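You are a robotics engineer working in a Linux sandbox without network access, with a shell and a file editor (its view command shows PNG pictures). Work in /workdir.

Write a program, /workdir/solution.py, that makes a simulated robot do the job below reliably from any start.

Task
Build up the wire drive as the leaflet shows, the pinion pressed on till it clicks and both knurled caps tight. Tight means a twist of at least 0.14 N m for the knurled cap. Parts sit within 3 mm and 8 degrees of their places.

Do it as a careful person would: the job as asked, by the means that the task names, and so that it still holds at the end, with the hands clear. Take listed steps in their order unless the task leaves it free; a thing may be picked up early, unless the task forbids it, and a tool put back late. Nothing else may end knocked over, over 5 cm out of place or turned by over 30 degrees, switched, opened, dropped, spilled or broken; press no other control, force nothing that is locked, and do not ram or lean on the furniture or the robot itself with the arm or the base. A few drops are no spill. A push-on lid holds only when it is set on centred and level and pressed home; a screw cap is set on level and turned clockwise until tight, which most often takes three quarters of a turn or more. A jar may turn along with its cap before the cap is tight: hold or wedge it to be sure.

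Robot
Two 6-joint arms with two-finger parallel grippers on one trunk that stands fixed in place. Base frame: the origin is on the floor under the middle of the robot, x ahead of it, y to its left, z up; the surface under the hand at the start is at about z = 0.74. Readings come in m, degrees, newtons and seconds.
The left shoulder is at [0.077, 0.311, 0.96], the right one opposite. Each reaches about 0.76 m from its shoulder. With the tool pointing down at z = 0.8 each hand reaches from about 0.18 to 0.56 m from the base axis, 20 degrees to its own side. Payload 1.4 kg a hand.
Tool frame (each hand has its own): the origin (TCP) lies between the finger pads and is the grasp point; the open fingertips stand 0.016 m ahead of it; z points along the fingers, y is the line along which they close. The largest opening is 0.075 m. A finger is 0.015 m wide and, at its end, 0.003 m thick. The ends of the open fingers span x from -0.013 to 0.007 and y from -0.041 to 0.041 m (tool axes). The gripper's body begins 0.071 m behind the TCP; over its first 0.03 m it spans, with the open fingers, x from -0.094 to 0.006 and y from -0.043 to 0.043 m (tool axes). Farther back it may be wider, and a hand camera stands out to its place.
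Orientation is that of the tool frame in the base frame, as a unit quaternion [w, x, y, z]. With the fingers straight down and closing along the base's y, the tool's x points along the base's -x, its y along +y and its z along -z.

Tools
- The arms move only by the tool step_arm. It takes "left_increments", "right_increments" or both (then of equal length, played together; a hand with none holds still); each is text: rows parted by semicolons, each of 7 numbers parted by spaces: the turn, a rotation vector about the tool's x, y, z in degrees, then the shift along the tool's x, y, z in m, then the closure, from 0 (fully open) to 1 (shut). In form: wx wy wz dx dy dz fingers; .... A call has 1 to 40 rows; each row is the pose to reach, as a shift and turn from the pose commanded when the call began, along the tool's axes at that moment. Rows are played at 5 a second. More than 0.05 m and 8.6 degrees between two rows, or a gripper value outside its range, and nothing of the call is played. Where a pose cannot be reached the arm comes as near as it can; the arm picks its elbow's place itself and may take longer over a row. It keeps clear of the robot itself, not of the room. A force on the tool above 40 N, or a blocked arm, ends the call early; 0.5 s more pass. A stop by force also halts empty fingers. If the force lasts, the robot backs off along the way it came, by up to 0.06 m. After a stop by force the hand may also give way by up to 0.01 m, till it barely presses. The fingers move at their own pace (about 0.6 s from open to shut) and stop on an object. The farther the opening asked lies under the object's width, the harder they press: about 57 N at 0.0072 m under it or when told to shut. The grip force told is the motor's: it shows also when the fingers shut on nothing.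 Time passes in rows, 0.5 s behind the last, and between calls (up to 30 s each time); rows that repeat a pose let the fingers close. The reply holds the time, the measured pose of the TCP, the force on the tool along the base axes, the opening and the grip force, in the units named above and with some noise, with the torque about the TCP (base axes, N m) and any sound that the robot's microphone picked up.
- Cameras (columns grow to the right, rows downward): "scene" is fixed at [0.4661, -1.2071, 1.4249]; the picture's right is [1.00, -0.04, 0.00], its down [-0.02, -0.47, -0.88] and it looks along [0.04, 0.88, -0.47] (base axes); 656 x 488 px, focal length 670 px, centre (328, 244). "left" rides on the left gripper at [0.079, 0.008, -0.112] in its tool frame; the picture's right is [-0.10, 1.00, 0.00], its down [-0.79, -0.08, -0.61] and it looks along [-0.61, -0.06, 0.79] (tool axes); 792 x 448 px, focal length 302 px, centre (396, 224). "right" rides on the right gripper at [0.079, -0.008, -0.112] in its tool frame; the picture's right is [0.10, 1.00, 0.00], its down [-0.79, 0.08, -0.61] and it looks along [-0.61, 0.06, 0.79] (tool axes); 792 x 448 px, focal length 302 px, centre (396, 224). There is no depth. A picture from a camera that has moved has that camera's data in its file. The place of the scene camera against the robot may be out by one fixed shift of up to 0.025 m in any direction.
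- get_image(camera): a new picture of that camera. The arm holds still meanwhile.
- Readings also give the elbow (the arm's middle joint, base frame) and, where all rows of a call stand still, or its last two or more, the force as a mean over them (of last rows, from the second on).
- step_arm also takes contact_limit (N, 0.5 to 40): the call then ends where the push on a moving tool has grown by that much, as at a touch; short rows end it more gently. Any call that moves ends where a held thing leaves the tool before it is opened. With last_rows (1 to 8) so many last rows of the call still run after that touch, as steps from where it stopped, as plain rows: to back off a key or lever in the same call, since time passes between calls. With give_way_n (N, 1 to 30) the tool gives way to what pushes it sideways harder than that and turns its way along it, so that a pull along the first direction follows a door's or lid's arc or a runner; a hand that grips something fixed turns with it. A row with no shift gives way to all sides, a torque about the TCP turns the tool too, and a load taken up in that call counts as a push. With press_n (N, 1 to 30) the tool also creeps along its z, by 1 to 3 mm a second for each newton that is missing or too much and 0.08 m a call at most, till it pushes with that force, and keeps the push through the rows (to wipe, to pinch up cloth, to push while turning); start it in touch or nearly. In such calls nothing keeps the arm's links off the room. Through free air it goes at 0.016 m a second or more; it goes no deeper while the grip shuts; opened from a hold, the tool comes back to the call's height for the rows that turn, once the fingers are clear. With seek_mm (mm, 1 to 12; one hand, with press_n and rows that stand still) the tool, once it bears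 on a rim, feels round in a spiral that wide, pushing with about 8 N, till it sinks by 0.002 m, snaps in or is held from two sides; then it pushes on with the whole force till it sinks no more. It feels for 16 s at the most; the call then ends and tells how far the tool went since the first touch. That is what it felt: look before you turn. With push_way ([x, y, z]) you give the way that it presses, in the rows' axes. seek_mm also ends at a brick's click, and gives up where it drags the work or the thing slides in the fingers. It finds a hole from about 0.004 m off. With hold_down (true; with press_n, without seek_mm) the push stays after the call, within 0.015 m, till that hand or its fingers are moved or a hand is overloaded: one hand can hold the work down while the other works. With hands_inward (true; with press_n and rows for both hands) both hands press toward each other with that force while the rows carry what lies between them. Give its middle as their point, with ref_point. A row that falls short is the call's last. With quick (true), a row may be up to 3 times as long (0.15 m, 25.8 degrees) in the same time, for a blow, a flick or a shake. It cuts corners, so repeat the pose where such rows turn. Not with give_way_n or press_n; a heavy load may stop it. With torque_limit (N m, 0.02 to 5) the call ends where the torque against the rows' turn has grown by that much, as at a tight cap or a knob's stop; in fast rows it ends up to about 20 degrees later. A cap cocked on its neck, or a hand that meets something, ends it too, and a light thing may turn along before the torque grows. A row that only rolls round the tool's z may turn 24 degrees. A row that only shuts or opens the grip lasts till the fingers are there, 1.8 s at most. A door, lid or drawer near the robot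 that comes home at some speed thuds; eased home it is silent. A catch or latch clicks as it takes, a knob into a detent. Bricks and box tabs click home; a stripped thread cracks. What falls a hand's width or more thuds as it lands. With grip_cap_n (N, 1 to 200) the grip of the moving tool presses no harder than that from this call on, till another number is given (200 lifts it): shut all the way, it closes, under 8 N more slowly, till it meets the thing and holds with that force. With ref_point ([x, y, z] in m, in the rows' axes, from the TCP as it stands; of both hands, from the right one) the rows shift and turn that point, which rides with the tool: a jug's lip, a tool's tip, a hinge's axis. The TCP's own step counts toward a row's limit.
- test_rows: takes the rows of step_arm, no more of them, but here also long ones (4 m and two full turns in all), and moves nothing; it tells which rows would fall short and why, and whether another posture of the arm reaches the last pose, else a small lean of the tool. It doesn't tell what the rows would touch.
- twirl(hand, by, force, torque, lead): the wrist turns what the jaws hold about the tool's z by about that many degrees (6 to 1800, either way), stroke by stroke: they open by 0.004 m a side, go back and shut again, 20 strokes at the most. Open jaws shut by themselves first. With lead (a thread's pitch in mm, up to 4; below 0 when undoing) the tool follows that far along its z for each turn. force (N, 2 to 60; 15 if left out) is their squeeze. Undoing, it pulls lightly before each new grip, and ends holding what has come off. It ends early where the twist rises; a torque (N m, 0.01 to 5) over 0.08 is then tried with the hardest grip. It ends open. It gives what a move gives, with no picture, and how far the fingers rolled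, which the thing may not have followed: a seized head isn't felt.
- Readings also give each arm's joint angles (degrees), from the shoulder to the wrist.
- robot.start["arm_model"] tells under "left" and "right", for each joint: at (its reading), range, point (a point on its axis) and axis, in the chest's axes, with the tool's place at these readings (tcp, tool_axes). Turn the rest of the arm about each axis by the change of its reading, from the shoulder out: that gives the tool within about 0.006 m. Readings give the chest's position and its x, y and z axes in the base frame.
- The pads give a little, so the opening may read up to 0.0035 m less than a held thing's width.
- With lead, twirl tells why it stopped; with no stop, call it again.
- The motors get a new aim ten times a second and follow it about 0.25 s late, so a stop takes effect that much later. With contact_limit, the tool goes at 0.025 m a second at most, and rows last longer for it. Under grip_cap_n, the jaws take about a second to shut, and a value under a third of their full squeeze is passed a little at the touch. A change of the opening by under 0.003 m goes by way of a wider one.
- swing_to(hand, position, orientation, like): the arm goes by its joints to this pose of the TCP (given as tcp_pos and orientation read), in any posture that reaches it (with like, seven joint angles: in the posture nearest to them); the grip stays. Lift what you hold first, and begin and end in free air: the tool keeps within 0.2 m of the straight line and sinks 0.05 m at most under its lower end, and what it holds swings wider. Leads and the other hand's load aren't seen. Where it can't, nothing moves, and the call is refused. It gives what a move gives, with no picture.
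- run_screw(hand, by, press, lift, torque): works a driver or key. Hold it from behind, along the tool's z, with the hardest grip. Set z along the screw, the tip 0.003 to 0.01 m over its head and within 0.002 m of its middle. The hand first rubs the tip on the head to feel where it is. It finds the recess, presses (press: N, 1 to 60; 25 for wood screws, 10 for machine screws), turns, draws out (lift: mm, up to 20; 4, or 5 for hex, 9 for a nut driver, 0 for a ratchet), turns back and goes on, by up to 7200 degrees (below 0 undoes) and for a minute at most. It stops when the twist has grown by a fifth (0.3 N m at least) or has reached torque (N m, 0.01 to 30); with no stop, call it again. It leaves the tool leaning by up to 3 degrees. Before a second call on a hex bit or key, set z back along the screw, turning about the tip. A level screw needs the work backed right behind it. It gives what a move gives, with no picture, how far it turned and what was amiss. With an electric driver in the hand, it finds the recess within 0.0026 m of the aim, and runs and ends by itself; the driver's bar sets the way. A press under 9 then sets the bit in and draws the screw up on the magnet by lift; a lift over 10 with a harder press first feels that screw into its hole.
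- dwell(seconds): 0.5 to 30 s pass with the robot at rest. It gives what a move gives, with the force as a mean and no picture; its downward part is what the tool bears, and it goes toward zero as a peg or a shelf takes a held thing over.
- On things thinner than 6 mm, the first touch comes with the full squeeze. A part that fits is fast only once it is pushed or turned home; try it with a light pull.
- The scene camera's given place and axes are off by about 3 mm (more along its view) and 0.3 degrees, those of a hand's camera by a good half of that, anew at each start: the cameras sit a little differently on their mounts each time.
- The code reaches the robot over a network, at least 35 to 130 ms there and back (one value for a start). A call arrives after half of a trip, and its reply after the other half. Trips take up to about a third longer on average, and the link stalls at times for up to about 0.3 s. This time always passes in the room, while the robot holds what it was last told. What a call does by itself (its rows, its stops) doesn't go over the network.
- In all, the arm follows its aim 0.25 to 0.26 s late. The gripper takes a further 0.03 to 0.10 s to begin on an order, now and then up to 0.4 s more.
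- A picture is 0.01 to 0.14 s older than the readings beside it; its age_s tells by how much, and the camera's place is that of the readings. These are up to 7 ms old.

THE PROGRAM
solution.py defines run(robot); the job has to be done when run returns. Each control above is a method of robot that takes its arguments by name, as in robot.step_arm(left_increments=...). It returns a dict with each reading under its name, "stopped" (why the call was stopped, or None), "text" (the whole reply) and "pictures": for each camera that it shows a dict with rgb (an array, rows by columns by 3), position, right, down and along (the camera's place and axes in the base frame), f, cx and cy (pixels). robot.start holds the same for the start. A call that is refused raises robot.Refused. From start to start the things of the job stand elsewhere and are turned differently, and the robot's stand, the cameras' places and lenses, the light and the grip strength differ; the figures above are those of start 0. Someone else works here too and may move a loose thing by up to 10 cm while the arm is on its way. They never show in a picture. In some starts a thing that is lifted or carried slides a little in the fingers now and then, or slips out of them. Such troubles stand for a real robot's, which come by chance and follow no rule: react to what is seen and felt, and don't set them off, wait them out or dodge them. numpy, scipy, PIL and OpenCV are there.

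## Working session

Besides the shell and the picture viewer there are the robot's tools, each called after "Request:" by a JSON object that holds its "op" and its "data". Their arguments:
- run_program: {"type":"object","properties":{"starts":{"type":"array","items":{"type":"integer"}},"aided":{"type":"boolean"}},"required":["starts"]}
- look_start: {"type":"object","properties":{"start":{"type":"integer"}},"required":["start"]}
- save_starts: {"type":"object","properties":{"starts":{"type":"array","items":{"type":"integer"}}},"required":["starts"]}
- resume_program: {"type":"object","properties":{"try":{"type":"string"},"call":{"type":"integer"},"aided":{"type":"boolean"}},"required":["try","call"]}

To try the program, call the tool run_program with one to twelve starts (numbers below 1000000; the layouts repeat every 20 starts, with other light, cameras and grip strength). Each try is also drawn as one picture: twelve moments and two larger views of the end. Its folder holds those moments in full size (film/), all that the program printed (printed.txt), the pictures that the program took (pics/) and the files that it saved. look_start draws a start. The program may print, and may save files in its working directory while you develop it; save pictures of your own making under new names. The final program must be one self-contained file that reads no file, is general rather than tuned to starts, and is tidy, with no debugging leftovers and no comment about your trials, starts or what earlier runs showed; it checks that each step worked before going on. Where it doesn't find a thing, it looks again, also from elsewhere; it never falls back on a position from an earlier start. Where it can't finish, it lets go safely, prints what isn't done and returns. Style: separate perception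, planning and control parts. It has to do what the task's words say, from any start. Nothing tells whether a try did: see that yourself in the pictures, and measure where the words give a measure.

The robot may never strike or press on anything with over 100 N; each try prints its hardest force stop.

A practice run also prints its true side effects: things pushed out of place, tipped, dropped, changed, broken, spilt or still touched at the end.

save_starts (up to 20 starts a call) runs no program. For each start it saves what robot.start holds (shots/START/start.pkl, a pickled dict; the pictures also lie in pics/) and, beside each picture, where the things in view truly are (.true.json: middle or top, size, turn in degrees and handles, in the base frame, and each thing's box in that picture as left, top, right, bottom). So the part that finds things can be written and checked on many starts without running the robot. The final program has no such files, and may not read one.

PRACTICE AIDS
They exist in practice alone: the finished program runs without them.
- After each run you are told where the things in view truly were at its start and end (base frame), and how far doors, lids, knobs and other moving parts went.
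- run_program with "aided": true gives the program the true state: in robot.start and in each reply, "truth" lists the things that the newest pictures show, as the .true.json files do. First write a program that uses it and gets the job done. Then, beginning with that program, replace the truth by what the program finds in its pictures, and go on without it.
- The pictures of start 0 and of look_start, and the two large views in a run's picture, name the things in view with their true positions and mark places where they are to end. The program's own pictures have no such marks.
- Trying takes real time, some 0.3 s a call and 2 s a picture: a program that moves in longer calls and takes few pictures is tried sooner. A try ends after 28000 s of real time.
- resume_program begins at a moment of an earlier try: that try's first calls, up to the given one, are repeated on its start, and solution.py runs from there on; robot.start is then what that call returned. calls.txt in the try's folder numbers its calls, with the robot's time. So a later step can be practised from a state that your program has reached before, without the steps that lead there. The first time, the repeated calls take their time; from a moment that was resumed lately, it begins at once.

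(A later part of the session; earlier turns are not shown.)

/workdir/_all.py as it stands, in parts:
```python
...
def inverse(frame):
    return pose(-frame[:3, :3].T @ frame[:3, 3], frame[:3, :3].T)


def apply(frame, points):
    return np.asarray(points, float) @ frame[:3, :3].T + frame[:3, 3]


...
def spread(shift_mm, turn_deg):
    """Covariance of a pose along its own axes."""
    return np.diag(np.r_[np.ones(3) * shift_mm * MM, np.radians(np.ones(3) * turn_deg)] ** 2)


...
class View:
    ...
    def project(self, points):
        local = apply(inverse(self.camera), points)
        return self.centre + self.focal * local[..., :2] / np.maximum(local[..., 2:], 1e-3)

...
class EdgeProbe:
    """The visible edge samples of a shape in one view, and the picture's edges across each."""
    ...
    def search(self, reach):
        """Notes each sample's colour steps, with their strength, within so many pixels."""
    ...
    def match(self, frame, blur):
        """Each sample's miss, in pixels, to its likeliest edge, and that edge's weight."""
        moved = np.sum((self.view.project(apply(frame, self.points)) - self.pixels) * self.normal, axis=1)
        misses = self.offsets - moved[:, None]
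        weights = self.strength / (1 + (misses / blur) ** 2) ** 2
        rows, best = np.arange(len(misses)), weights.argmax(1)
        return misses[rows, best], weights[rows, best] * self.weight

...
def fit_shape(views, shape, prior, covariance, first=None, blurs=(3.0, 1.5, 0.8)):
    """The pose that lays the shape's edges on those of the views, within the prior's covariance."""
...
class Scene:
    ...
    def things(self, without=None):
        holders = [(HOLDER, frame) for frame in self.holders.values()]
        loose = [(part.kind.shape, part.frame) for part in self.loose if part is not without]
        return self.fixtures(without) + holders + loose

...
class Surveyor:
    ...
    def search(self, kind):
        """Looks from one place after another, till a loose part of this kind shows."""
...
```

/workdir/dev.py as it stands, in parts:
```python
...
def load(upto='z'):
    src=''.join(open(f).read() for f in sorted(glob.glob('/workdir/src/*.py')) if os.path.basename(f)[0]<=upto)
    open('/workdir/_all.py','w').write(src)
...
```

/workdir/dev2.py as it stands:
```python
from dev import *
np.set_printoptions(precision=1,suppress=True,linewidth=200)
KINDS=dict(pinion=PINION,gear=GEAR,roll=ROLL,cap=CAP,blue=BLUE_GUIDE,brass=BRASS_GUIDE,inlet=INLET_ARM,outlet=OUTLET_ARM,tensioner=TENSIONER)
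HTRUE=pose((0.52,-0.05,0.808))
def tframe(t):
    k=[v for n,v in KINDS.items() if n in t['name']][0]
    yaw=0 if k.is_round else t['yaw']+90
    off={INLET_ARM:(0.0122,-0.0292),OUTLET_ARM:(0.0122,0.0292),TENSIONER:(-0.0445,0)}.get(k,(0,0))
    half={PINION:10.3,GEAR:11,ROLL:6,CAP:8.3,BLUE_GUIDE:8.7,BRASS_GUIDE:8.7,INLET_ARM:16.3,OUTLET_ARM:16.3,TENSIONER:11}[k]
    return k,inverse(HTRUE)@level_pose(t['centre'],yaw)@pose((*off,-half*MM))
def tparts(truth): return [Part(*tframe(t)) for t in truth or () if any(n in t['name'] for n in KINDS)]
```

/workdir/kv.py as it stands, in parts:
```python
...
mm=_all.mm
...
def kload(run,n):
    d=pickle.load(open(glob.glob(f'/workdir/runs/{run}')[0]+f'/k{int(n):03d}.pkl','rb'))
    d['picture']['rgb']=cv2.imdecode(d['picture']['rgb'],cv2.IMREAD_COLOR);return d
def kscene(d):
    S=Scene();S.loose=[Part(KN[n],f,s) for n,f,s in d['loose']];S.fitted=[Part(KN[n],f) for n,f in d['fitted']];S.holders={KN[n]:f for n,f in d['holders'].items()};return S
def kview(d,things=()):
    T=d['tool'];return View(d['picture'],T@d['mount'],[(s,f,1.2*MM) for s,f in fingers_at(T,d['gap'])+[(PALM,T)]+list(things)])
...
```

```bash
cd /workdir && export OMP_NUM_THREADS=1 OPENBLAS_NUM_THREADS=1; cat dev.py | head -30; cat > t15.py <<'E'
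from kv import *
import os
rows=[]
for run in sorted(glob.glob('runs/01[78]_*')+glob.glob('runs/020_*')):
    run=os.path.basename(run)
    for f in sorted(glob.glob(f'runs/{run}/k*.pkl')):
        d=pickle.load(open(f,'rb'))
        if not(d['load'] and 'guide' in d['load']):continue
        t=[t for t in d['truth'] if t['name']==d['load']]
        if not t or t[0].get('tilt',0)>0.6: continue
        n=int(f[-7:-4]);d=kload(run,n);k,T=tframe(t[0])
        v=kview(d,kscene(d).things())
        fit=fit_shape([v],k.shape,T,spread(2,(0.3,0.3,2)))
        p=EdgeProbe(v,k.shape,fit.frame);p.search(6);m,w=p.match(fit.frame,1.5)
        # outward sign
        out=np.sign(np.sum((v.project(apply(fit.frame,p.points+k.shape.outward[p.index]*1e-4))-p.pixels)*p.normal,axis=1))
        groups={}
        for i,mi,wi,o,pt in zip(p.index,m,w,out,p.points):
            key=tuple(np.round(np.where(np.abs(k.shape.tangents[i])>0.9,99,k.shape.points[i]*1e3)).astype(int))
            groups.setdefault(key,[]).append((mi*o,wi))
        s=' '.join('%s:%.1f'%(','.join('_' if a==99 else str(a) for a in key),np.median([a for a,b in g])) for key,g in groups.items() if len(g)>=4)
        eye=apply(inverse(T),v.camera[:3,3]);el=np.degrees(np.arctan2(eye[2]-0.012,np.hypot(*eye[:2])))
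        print(run[2:],n,k.name[:4],'el %.0f'%el,'%.2f'%fit.score,mm(fit.frame[:3,3]-T[:3,3]),s)
E
timeout 500 python t15.py | cut -c1-210 | awk 'NR%2==1'
```

```text
import glob,pickle,sys,os,time
def load(upto='z'):
    src=''.join(open(f).read() for f in sorted(glob.glob('/workdir/src/*.py')) if os.path.basename(f)[0]<=upto)
    open('/workdir/_all.py','w').write(src)
load(os.environ.get('UPTO','z'))
from _all import *
def campose(p):
    return pose(p['position'],Rotation.from_matrix(np.array([p['right'],p['down'],p['along']]).T).as_matrix())
def tcp(r,h):
    q=r[h+'_orientation'];return pose(r[h+'_tcp_pos'],Rotation.from_quat([*q[1:],q[0]]).as_matrix())
def draw(view,items,sc=2,crop=None,size=None):
    im=cv2.resize(view.rgb[:,:,::-1],None,fx=sc,fy=sc,interpolation=cv2.INTER_CUBIC)
    allp=[]
    for sh,fr in items:
        pr=EdgeProbe(view,sh,fr)
        if len(pr.points)<1: continue
        pr.search(4);m,w=pr.match(fr,1.5);w=w/np.maximum(pr.weight,1e-6)
        for u,ww in zip(pr.pixels,w):
            cv2.circle(im,tuple(np.round(((u+.5)*sc-.5)*8).astype(int)),7,(0,255,0) if ww>0.5 else (0,255,255) if ww>0.2 else (0,0,255),-1,cv2.LINE_AA,3)
        allp.append(pr.pixels)
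    if crop is not None and allp:
        P=(allp[0] if crop=='first' else np.vstack(allp))*sc;c=(P.min(0)+P.max(0))/2;h=(P.max(0)-P.min(0))/2+8*sc
        h=np.array(size)*max(h/np.array(size))
        M=np.array([[-2*h[0]/size[0],0,c[0]+h[0]],[0,-2*h[1]/size[1],c[1]+h[1]]])
        return cv2.warpAffine(im,M,size,flags=cv2.INTER_LINEAR|cv2.WARP_INVERSE_MAP)
    return im[::-1,::-1].copy()
def sheet(ims,cols,out):
    ims=list(ims)
    while len(ims)%cols: ims.append(np.zeros_like(ims[0]))
    cv2.imwrite(out,np.vstack([np.hstack(ims[i:i+cols]) for i in range(0,len(ims),cols)]))
8_start0 54 blue el 25 0.91 [-0.5 -1.5 -0.4] -5,9,_:0.0 5,-9,_:-0.0 5,_,24:0.1 -5,_,24:-0.1
8_start0 56 blue el 25 0.83 [ 0.4 -0.3 -0.3] -5,_,1:0.0 _,-9,1:-1.4 -5,9,_:-0.1 5,-9,_:0.2 5,_,24:0.1 -5,_,24:-0.3 -3,_,-7:-0.2 _,-7,-7:0.0
8_start0 61 bras el 30 0.89 [-0.7  0.6 -0.1] -5,-10,_:-0.2 _,10,24:-0.3 _,-10,24:0.1
8_start0 64 bras el 30 0.87 [ 0.2 -0.3  0.2] -5,-10,_:0.2 _,10,24:-0.3 5,_,1:-0.0 _,-10,24:0.2 3,_,-7:0.5
8_start0 66 bras el 30 0.87 [-0.  -0.7 -0.3] -5,-10,_:0.3 _,10,24:-0.3 5,_,1:0.0 _,-10,24:0.1
8_start3 66 blue el 24 0.86 [ 0.4 -0.   0.2] -5,_,1:-0.0 _,-9,1:-1.0 -5,9,_:-0.1 5,-9,_:0.2 5,_,24:0.1 -5,_,24:0.0 -3,_,-7:-0.0 _,-7,-7:0.0
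8_start3 68 blue el 24 0.84 [-0.4  0.1 -0.4] -5,-9,_:0.1 -5,_,1:-0.0 -5,9,_:0.1 5,_,24:0.0 -5,_,24:-0.0
8_start8 55 blue el 24 0.79 [-0.9  0.5 -0.3] -5,-9,_:-0.0 -5,_,1:-0.1 -5,9,_:-0.1 5,_,24:-0.2 -5,_,24:1.3 -3,_,-7:0.0
8_start8 57 blue el 25 0.78 [-0.6  0.2  0. ] -5,-9,_:0.0 -5,_,1:-0.0 -5,9,_:-0.0 5,_,24:-0.1 -5,_,24:1.2 -3,_,-7:0.1
0_start17 63 blue el 24 0.75 [ 1.8  0.1 -0.8] -5,-9,_:0.6 -5,_,1:-0.6 -5,9,_:0.1 5,_,24:-0.1 -5,_,24:-0.3
0_start2 50 blue el 25 0.79 [ 0.1 -1.3 -0.3] -5,9,_:0.0 5,-9,_:0.0 5,_,24:-0.0 -5,_,24:1.1
0_start2 57 blue el 30 0.81 [-0.4  0.1  0.1] -5,-9,_:0.1 -5,9,_:0.1 5,_,24:-0.2 -5,_,24:1.3
0_start2 76 bras el 36 0.82 [ 1.3 -1.  -0.9] -5,-10,_:-0.2 -5,10,_:-0.1 5,_,24:-0.2 -5,_,24:0.3
```

```bash
cd /workdir && for f in runs/018_*/log.txt runs/020*/log.txt; do awk -v f=$f '/^STEP/{s=$2" "$3} /inspect/{print substr(f,8,9), s, $0}' $f; done | cut -c1-170 | grep -v -E "gear|roll" | sed 's/  */ /g'
```

```text
8_start0/ pinion right inspect 0.81 0.82 65 [0.2 0.1 0.2|0.1 0.2 0.0] [0.2 0.2 0.2|0.4 0.4 0.0] TRUE [-0. 0. 0.7] yaw -25 tilt 0
8_start0/ blue wire inspect 0.89 0.90 46 [0.5 0.3 1.0|0.2 0.1 -0.6] [0.9 0.4 0.9|0.7 -0.6 -0.9] TRUE [0.2 0. 0.3] yaw 0 tilt 0
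8_start0/ brass wire inspect 0.92 0.95 42 [-0.0 -0.1 -0.4|0.0 0.5 0.2] [-0.4 0.4 -0.7|0.1 1.7 -0.3] TRUE [0.2 0. 0.3] yaw 0 tilt 0
8_start0/ knurled cap inspect 0.71 0.76 89 [0.2 -0.1 -0.1|0.2 0.3 0.0] [-0.0 0.0 -0.0|0.9 2.0 0.0] TRUE [0. 0. 0.1] yaw -63 tilt 0
8_start0/ knurled cap inspect 0.86 0.90 86 [0.3 1.1 -0.5|-0.2 0.1 -0.0] [-0.1 2.4 -1.2|0.0 0.4 -0.2] TRUE [-0.2 0.1 0.2] yaw -63 tilt 0
8_start0/ knurled cap inspect 0.82 0.81 86 [0.2 0.1 -0.4|0.0 0.2 0.0] [0.1 -0.5 -0.1|0.1 1.0 0.1] TRUE [0. 0. 0.1] yaw -63 tilt 0
8_start0/ knurled cap inspect 0.72 0.74 87 [-0.0 0.1 0.3|0.1 0.4 0.0] [-1.2 0.8 1.1|-0.8 1.4 -0.1] TRUE [0. 0. 0.1] yaw -24 tilt 0
8_start0/ knurled cap inspect 0.71 0.75 89 [-0.4 0.3 -0.9|-0.1 -0.2 -0.1] [-0.8 1.4 -2.3|-0.7 0.2 -0.0] TRUE [ 0. -0.1 -0.2] yaw -24 tilt 0
8_start0/ knurled cap inspect 0.69 0.79 65 [0.1 -0.4 -0.8|-0.4 -0.2 -0.0] [0.2 0.9 -2.8|-1.6 -0.2 0.2] TRUE [0. 0. 0.1] yaw -24 tilt 0
8_start0/ knurled cap inspect 0.67 0.74 63 [-0.8 -0.0 0.7|0.2 0.1 -0.0] [-2.1 2.6 -1.7|2.3 2.6 2.6] TRUE [-0.2 -0.9 2.9] yaw -24 tilt 0
8_start0/ knurled cap inspect 0.74 0.78 88 [0.1 -0.4 -0.2|-0.0 0.1 -0.0] [0.0 0.3 -2.3|-2.5 1.7 0.1] TRUE [0. 0. 0.1] yaw -24 tilt 0
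8_start0/ inlet pressure inspect 0.76 0.77 214 [-0.5 -0.9 -0.4|-0.0 0.4 0.5] [-1.3 -1.7 0.2|-0.4 1.0 0.3] TRUE [ 0.2 -1.2 -0.3] yaw 0 tilt 0
8_start0/ outlet pressure inspect 0.78 0.79 258 [-0.6 0.3 -1.3|-0.0 0.5 -0.7] [-0.7 0.6 -1.5|0.1 0.7 -0.5] TRUE [ 0.2 0.2 -0.3] yaw 0 tilt 0
8_start0/ tensioner left inspect 0.85 0.88 110 [0.0 -0.2 0.6|-0.7 0.9 -0.9] [-0.8 -0.2 1.6|-1.3 1.4 -0.8] TRUE [ 0.5 -0.2 -0. ] yaw -1 tilt 2
8_start0/ tensioner right inspect 0.85 0.90 73 [-0.4 0.8 0.5|-0.2 0.5 -0.8] [-1.7 -0.3 2.3|-0.2 1.0 -0.3] TRUE [ 0.5 -1. -0. ] yaw 0 tilt 1
8_start3/ pinion right inspect 0.80 0.81 65 [0.2 0.1 0.3|0.1 0.1 0.0] [0.4 0.3 0.2|0.4 0.1 0.0] TRUE [-0. 0. 0.7] yaw -25 tilt 0
8_start3/ blue wire inspect 0.91 0.92 46 [0.1 0.2 1.1|0.2 0.0 -0.6] [-1.4 0.2 1.6|0.3 2.5 -0.4] TRUE [0.2 0. 0.3] yaw 0 tilt 0
8_start3/ brass wire inspect 0.85 0.89 41 [0.4 -0.1 -0.4|0.0 0.1 -0.5] [-0.5 0.9 -0.9|0.5 2.2 0.0] TRUE [0.2 0. 0.3] yaw 0 tilt 0
8_start3/ knurled cap inspect 0.75 0.80 89 [0.3 -0.3 0.1|0.4 0.3 -0.0] [0.0 -0.0 0.2|1.2 1.4 -0.3] TRUE [0. 0. 0.1] yaw -44 tilt 0
8_start3/ knurled cap inspect 0.84 0.87 87 [0.5 0.9 -0.5|-0.1 0.2 0.0] [0.2 2.2 -1.3|0.1 1.0 0.3] TRUE [-0.3 0.3 -0. ] yaw -44 tilt 0
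8_start3/ knurled cap inspect 0.76 0.78 87 [0.2 -0.1 -0.2|0.2 0.0 -0.0] [0.9 2.0 -1.3|1.2 0.8 -0.2] TRUE [0. 0. 0.1] yaw -59 tilt 0
8_start3/ knurled cap inspect 0.75 0.80 90 [0.0 -0.0 -0.3|0.7 -0.0 -0.1] [-0.4 0.5 0.1|2.2 1.4 0.2] TRUE [0. 0. 0.1] yaw -36 tilt 0
8_start3/ knurled cap inspect 0.73 0.74 90 [-0.1 0.4 -0.3|-0.2 -0.0 0.0] [-0.5 1.0 -1.4|-2.2 0.9 -0.1] TRUE [-0. 0. 0.4] yaw -36 tilt 0
8_start3/ knurled cap inspect 0.75 0.82 90 [0.0 -0.3 -0.3|-0.1 0.2 -0.0] [0.0 -0.7 -1.2|-3.0 -0.2 -0.0] TRUE [0. 0. 0.1] yaw -47 tilt 0
8_start3/ knurled cap inspect 0.73 0.78 89 [-0.1 0.1 -0.5|-0.3 -0.2 0.1] [-0.1 -0.1 -1.0|-2.8 -0.1 0.0] TRUE [-0. 0.3 0.4] yaw -47 tilt 0
8_start3/ knurled cap inspect 0.67 0.79 90 [0.0 -0.6 -0.2|-0.2 0.0 0.0] [0.9 3.2 -3.7|-0.7 1.5 1.8] TRUE [0. 0. 0.1] yaw -50 tilt 0
8_start3/ knurled cap inspect 0.41 0.79 62 [-0.3 0.2 0.2|-0.0 -0.2 -0.0] [-1.7 -2.4 1.2|-2.3 -0.2 -0.1] TRUE [-0.9 -3.2 3.8] yaw -50 tilt 0
8_start3/ knurled cap inspect 0.68 0.73 81 [0.1 -0.4 -0.1|-0.2 0.2 0.0] [-0.1 -0.4 -0.5|-2.2 3.0 0.2] TRUE [0. 0. 0.1] yaw -50 tilt 0
8_start3/ knurled cap inspect 0.75 0.81 90 [-0.2 0.2 -0.3|-0.2 0.1 0.0] [-0.5 0.3 -1.6|-3.1 0.4 0.0] TRUE [-0.1 0.4 0.2] yaw -50 tilt 0
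8_start3/ knurled cap inspect 0.63 0.78 84 [0.1 -0.6 0.1|-0.0 0.1 -0.0] [0.9 2.7 -3.4|-0.7 1.5 2.1] TRUE [0. 0. 0.1] yaw -50 tilt 0
8_start3/ knurled cap inspect 0.73 0.78 62 [-1.8 -0.3 -0.2|-0.5 -0.2 0.1] [-1.7 -1.4 0.4|-2.2 -0.3 0.2] TRUE [-0.9 -2.7 3.5] yaw -50 tilt 0
8_start3/ knurled cap inspect 0.67 0.81 90 [0.0 -0.7 -0.1|-0.0 0.1 0.0] [0.6 2.2 -3.0|-1.0 2.3 1.0] TRUE [0. 0. 0.1] yaw -50 tilt 0
8_start3/ knurled cap inspect 0.75 0.77 62 [-1.6 -0.2 -0.1|-0.4 -0.2 0.0] [-1.3 -1.4 0.5|-2.6 -0.7 0.4] TRUE [-0.6 -2.2 3.1] yaw -50 tilt 0
8_start3/ knurled cap inspect 0.64 0.78 77 [0.1 -0.4 -0.3|-0.1 -0.1 -0.0] [1.2 3.0 -3.4|-0.1 0.5 4.7] TRUE [0. 0. 0.1] yaw -50 tilt 0
8_start3/ knurled cap inspect 0.61 0.78 62 [-1.5 0.1 -0.4|-0.4 -0.2 -0.1] [-2.4 -1.0 0.0|-2.7 1.2 0.1] TRUE [-1.2 -3. 3.5] yaw -50 tilt 0
8_start3/ knurled cap inspect 0.66 0.76 90 [0.3 -0.2 -0.3|-0.1 0.0 0.0] [0.6 1.8 -2.4|-1.1 1.9 0.7] TRUE [0. 0. 0.1] yaw -50 tilt 0
8_start3/ inlet pressure inspect 0.77 0.77 214 [-0.3 -0.7 -0.7|0.2 0.3 -0.7] [-0.7 -1.0 -0.5|0.1 0.7 -0.8] TRUE [-0.3 -0.4 -0.3] yaw -1 tilt 0
8_start3/ outlet pressure inspect 0.74 0.74 186 [0.1 0.6 -0.4|0.0 0.1 -0.5] [0.1 0.6 -0.4|0.0 0.2 -0.5] TRUE [ 0.2 0.2 -0.3] yaw 0 tilt 0
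8_start3/ tensioner right inspect 0.93 0.94 74 [0.2 0.0 0.6|-0.2 0.9 -0.8] [-0.3 -0.1 1.0|-0.5 1.1 -0.7] TRUE [ 0.5 -0.2 -0. ] yaw -1 tilt 1
8_start3/ tensioner right inspect 0.88 0.86 93 [0.5 0.0 0.8|-0.3 0.6 -0.5] [-0.8 -0.3 2.7|-0.5 -1.4 -0.9] TRUE [ 0.5 0. -0. ] yaw 0 tilt 2
8_start8/ pinion right inspect 0.78 0.79 65 [0.2 -0.0 0.5|0.2 0.1 -0.0] [-0.5 -0.3 1.0|0.5 0.6 -0.0] TRUE [-0. 0. 0.7] yaw -55 tilt 0
8_start8/ blue wire inspect 0.89 0.91 46 [0.1 0.1 0.8|0.2 0.0 0.2] [-2.1 -0.1 1.9|0.1 0.4 -0.7] TRUE [0.2 0. 0.3] yaw 0 tilt 0
8_start8/ brass wire inspect 0.89 0.77 32 [0.2 -0.1 -0.2|0.0 0.2 -1.6] [-2.3 -0.8 0.5|0.5 6.9 0.9] TRUE [0.2 0. 0.3] yaw -1 tilt 0
8_start8/ knurled cap inspect 0.74 0.78 88 [0.2 -0.1 0.3|0.3 0.5 -0.0] [-0.4 0.4 0.7|0.9 1.8 -0.0] TRUE [0. 0. 0.1] yaw -55 tilt 0
8_start8/ knurled cap inspect 0.84 0.87 85 [0.3 1.0 -0.9|0.0 0.1 0.0] [-0.1 2.9 -1.9|0.6 0.6 0.2] TRUE [-0.2 0.1 -0.2] yaw -55 tilt 0
8_start8/ knurled cap inspect 0.68 0.74 87 [0.2 -0.1 -0.3|0.1 0.1 0.0] [1.3 3.3 -2.1|1.2 0.9 -0.3] TRUE [0. 0. 0.1] yaw -68 tilt 0
8_start8/ knurled cap inspect 0.70 0.72 88 [0.5 -0.2 0.3|0.5 0.4 0.0] [0.5 -0.3 0.1|0.9 0.9 -0.1] TRUE [0. 0. 0.1] yaw -29 tilt 0
8_start8/ knurled cap inspect 0.64 0.71 88 [-0.3 0.4 -0.1|-0.0 0.2 -0.0] [-1.3 2.3 -2.6|-0.4 1.5 2.1] TRUE [-0.5 0.2 -0.2] yaw -29 tilt 0
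8_start8/ knurled cap inspect 0.77 0.80 89 [0.1 -0.5 -0.3|0.1 0.3 0.1] [-0.1 -0.8 -0.1|-0.8 1.8 -0.3] TRUE [0. 0. 0.1] yaw -55 tilt 0
8_start8/ inlet pressure inspect 0.72 0.72 205 [-0.0 -0.6 -0.4|-0.1 0.4 -1.7] [-0.2 -0.6 -0.4|-0.1 0.6 -1.8] TRUE [ 0.2 -0.6 -0.3] yaw -2 tilt 0
8_start8/ outlet pressure inspect 0.74 0.76 254 [-0.8 -0.1 -0.8|0.2 0.7 -1.0] [-1.2 -0.4 -0.8|0.1 1.3 -1.0] TRUE [-0.8 0.2 -0.3] yaw 0 tilt 0
8_start8/ tensioner right inspect 0.90 0.87 76 [-0.1 0.1 0.7|-0.1 0.9 -0.4] [-0.8 -0.0 1.1|-0.3 1.0 -0.4] TRUE [ 0.5 0. -0. ] yaw 0 tilt 1
8_start8/ tensioner right inspect 0.82 0.84 87 [0.0 -0.1 1.1|-0.1 0.4 -0.6] [-1.0 -0.3 2.2|-0.3 0.0 -0.5] TRUE [ 0.5 0. -0. ] yaw 0 tilt 1
0_start17 pinion right inspect 0.72 0.72 66 [0.3 0.1 0.3|0.0 0.0 0.0] [-0.2 -0.2 0.8|0.0 0.4 0.0] TRUE [-0. 0. 0.7] yaw -32 tilt 0
0_start17 blue wire inspect 0.79 0.88 57 [-0.2 -0.2 -0.1|0.1 -0.4 0.1] [0.4 -0.1 0.5|0.1 -3.8 1.4] TRUE [0.2 0. 0.3] yaw 2 tilt 0
0_start17 brass wire inspect 0.75 0.95 56 [0.1 -0.0 -0.0|-0.1 -0.3 0.2] [1.6 -0.2 0.5|-0.4 -5.6 -0.8] TRUE [0.2 0. 0.3] yaw 0 tilt 0
0_start17 brass wire inspect 0.82 0.90 71 [-0.1 -0.0 -0.4|0.0 0.3 0.3] [0.0 0.5 -0.6|0.3 0.0 -0.0] TRUE [0.2 0. 0.3] yaw 0 tilt 0
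0_start17 knurled cap inspect 0.74 0.80 89 [0.4 -0.1 -0.2|0.5 0.6 0.0] [-0.0 0.2 -0.1|1.1 2.1 0.4] TRUE [0. 0. 0.1] yaw -21 tilt 0
0_start17 knurled cap inspect 0.86 0.88 85 [0.6 0.8 -0.2|-0.3 0.2 0.0] [0.4 1.3 -0.6|-0.4 0.7 -0.1] TRUE [0. 0. 0.1] yaw -21 tilt 0
0_start17 knurled cap inspect 0.71 0.76 87 [0.1 -0.2 0.1|-0.1 0.2 -0.0] [-0.3 -1.7 0.8|-0.6 1.4 0.0] TRUE [0. 0. 0.1] yaw -22 tilt 0
0_start17 knurled cap inspect 0.77 0.78 87 [0.3 -0.1 0.2|0.3 0.5 0.0] [0.2 -0.1 0.0|0.6 1.5 0.0] TRUE [0. 0. 0.1] yaw -34 tilt 0
0_start17 knurled cap inspect 0.69 0.72 88 [-0.2 0.3 -0.4|0.0 0.1 0.0] [-0.7 1.3 -1.8|-1.5 1.4 -0.3] TRUE [0. 0. 0.1] yaw -34 tilt 0
0_start17 knurled cap inspect 0.75 0.77 90 [0.1 -0.3 -0.6|-0.1 0.1 0.0] [-0.0 -0.5 -0.6|-1.5 0.9 -0.6] TRUE [0. 0. 0.1] yaw -49 tilt 0
0_start17 inlet pressure inspect 0.77 0.78 219 [-0.4 -0.8 -0.5|0.1 0.4 0.8] [-0.9 -1.3 -0.2|-0.1 0.9 0.7] TRUE [ 0.7 -1. -0.3] yaw 1 tilt 0
0_start17 outlet pressure inspect 0.77 0.77 256 [-0.5 0.3 -0.5|-0.0 0.3 0.4] [-0.6 0.3 -0.6|0.0 0.7 0.4] TRUE [-0.3 0.4 -0.3] yaw 1 tilt 0
0_start17 tensioner right inspect 0.77 0.83 79 [-0.5 -0.0 -0.7|0.1 0.4 0.4] [-0.9 -0.0 2.1|0.2 2.1 0.2] TRUE [ 0.5 0. -0. ] yaw 0 tilt 2
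0_start17 tensioner right inspect 0.87 0.90 89 [-0.0 -0.1 0.5|0.1 0.7 -0.6] [-2.1 -0.2 1.1|-0.1 7.5 0.2] TRUE [ 0.5 0. -0. ] yaw 0 tilt 1
0_start2/ pinion right inspect 0.74 0.76 65 [0.2 0.0 0.4|0.1 -0.0 0.0] [0.1 0.1 0.5|0.6 0.0 0.2] TRUE [-0. 0. 0.7] yaw -54 tilt 0
0_start2/ blue wire inspect 0.71 0.88 61 [-0.4 -0.2 -0.3|0.1 -0.1 -0.8] [-0.7 -0.1 1.5|1.1 -5.2 1.7] TRUE [0.2 0. 0.3] yaw 0 tilt 0
0_start2/ blue wire inspect 0.83 0.97 57 [-0.6 0.1 0.4|0.0 -0.4 -0.2] [-0.7 0.2 1.5|-0.1 -4.6 0.1] TRUE [0.2 0. 0.3] yaw 0 tilt 0
0_start2/ brass wire inspect 0.84 0.93 60 [-0.1 0.2 0.6|0.1 0.0 2.1] [-0.5 0.2 1.8|0.5 -4.4 1.6] TRUE [0.2 0. 0.3] yaw 1 tilt 0
0_start2/ knurled cap inspect 0.74 0.76 89 [0.2 -0.0 -0.0|0.2 0.3 -0.0] [-0.0 0.0 0.0|0.4 1.2 0.4] TRUE [0. 0. 0.1] yaw -21 tilt 0
0_start2/ knurled cap inspect 0.79 0.82 87 [0.5 0.6 -0.1|0.1 0.4 0.0] [0.2 1.5 -0.7|0.4 1.2 -0.0] TRUE [0. 0. 0.1] yaw -21 tilt 0
0_start2/ knurled cap inspect 0.70 0.77 87 [0.2 0.1 -0.1|0.2 0.1 0.0] [0.6 1.9 -1.0|1.0 0.9 -0.0] TRUE [0. 0. 0.1] yaw -22 tilt 0
0_start2/ knurled cap inspect 0.73 0.76 87 [-0.1 0.2 0.3|0.0 0.4 0.0] [-0.8 0.6 0.8|-0.4 1.4 -0.2] TRUE [0. 0. 0.1] yaw -45 tilt 0
0_start2/ knurled cap inspect 0.67 0.74 88 [-0.0 0.5 -1.0|-0.1 -0.1 -0.0] [-0.9 2.9 -2.8|-0.1 0.5 -1.5] TRUE [0. 0. 0.1] yaw -45 tilt 0
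0_start2/ knurled cap inspect 0.70 0.71 90 [0.4 -0.2 -0.3|0.0 0.1 0.1] [0.1 -1.8 0.7|0.2 -0.3 -1.4] TRUE [0. 0. 0.1] yaw -45 tilt 0
0_start2/ inlet pressure inspect 0.75 0.76 225 [-0.8 -0.7 0.0|-0.4 0.9 -0.4] [-1.4 -0.8 0.1|-0.6 1.5 -0.7] TRUE [-0.3 -0.4 -0.3] yaw -1 tilt 0
0_start2/ outlet pressure inspect 0.65 0.65 201 [0.1 0.1 -0.2|0.0 0.1 1.6] [0.1 0.1 -0.2|0.1 0.1 1.6] TRUE [ 0.2 0.6 -0.3] yaw 2 tilt 0
0_start2/ tensioner right inspect 0.78 0.88 83 [-0.7 0.0 -0.6|0.0 0.5 0.1] [-1.2 -0.0 2.4|-0.1 2.3 -0.1] TRUE [ 0.5 0. -0. ] yaw 0 tilt 2
0_start2/ tensioner left inspect 0.77 0.81 79 [-0.6 -0.1 -0.3|-0.1 0.7 0.2] [-2.2 0.1 3.3|0.5 6.2 -0.5] TRUE [ 0.5 0. -0. ] yaw 0 tilt 2
0_start2/ tensioner right inspect 0.84 0.84 130 [0.0 0.1 0.2|-0.1 0.7 -0.8] [-0.8 -1.0 1.1|1.4 1.1 -0.2] TRUE [-0.5 -0.2 -0. ] yaw -1 tilt 1
```

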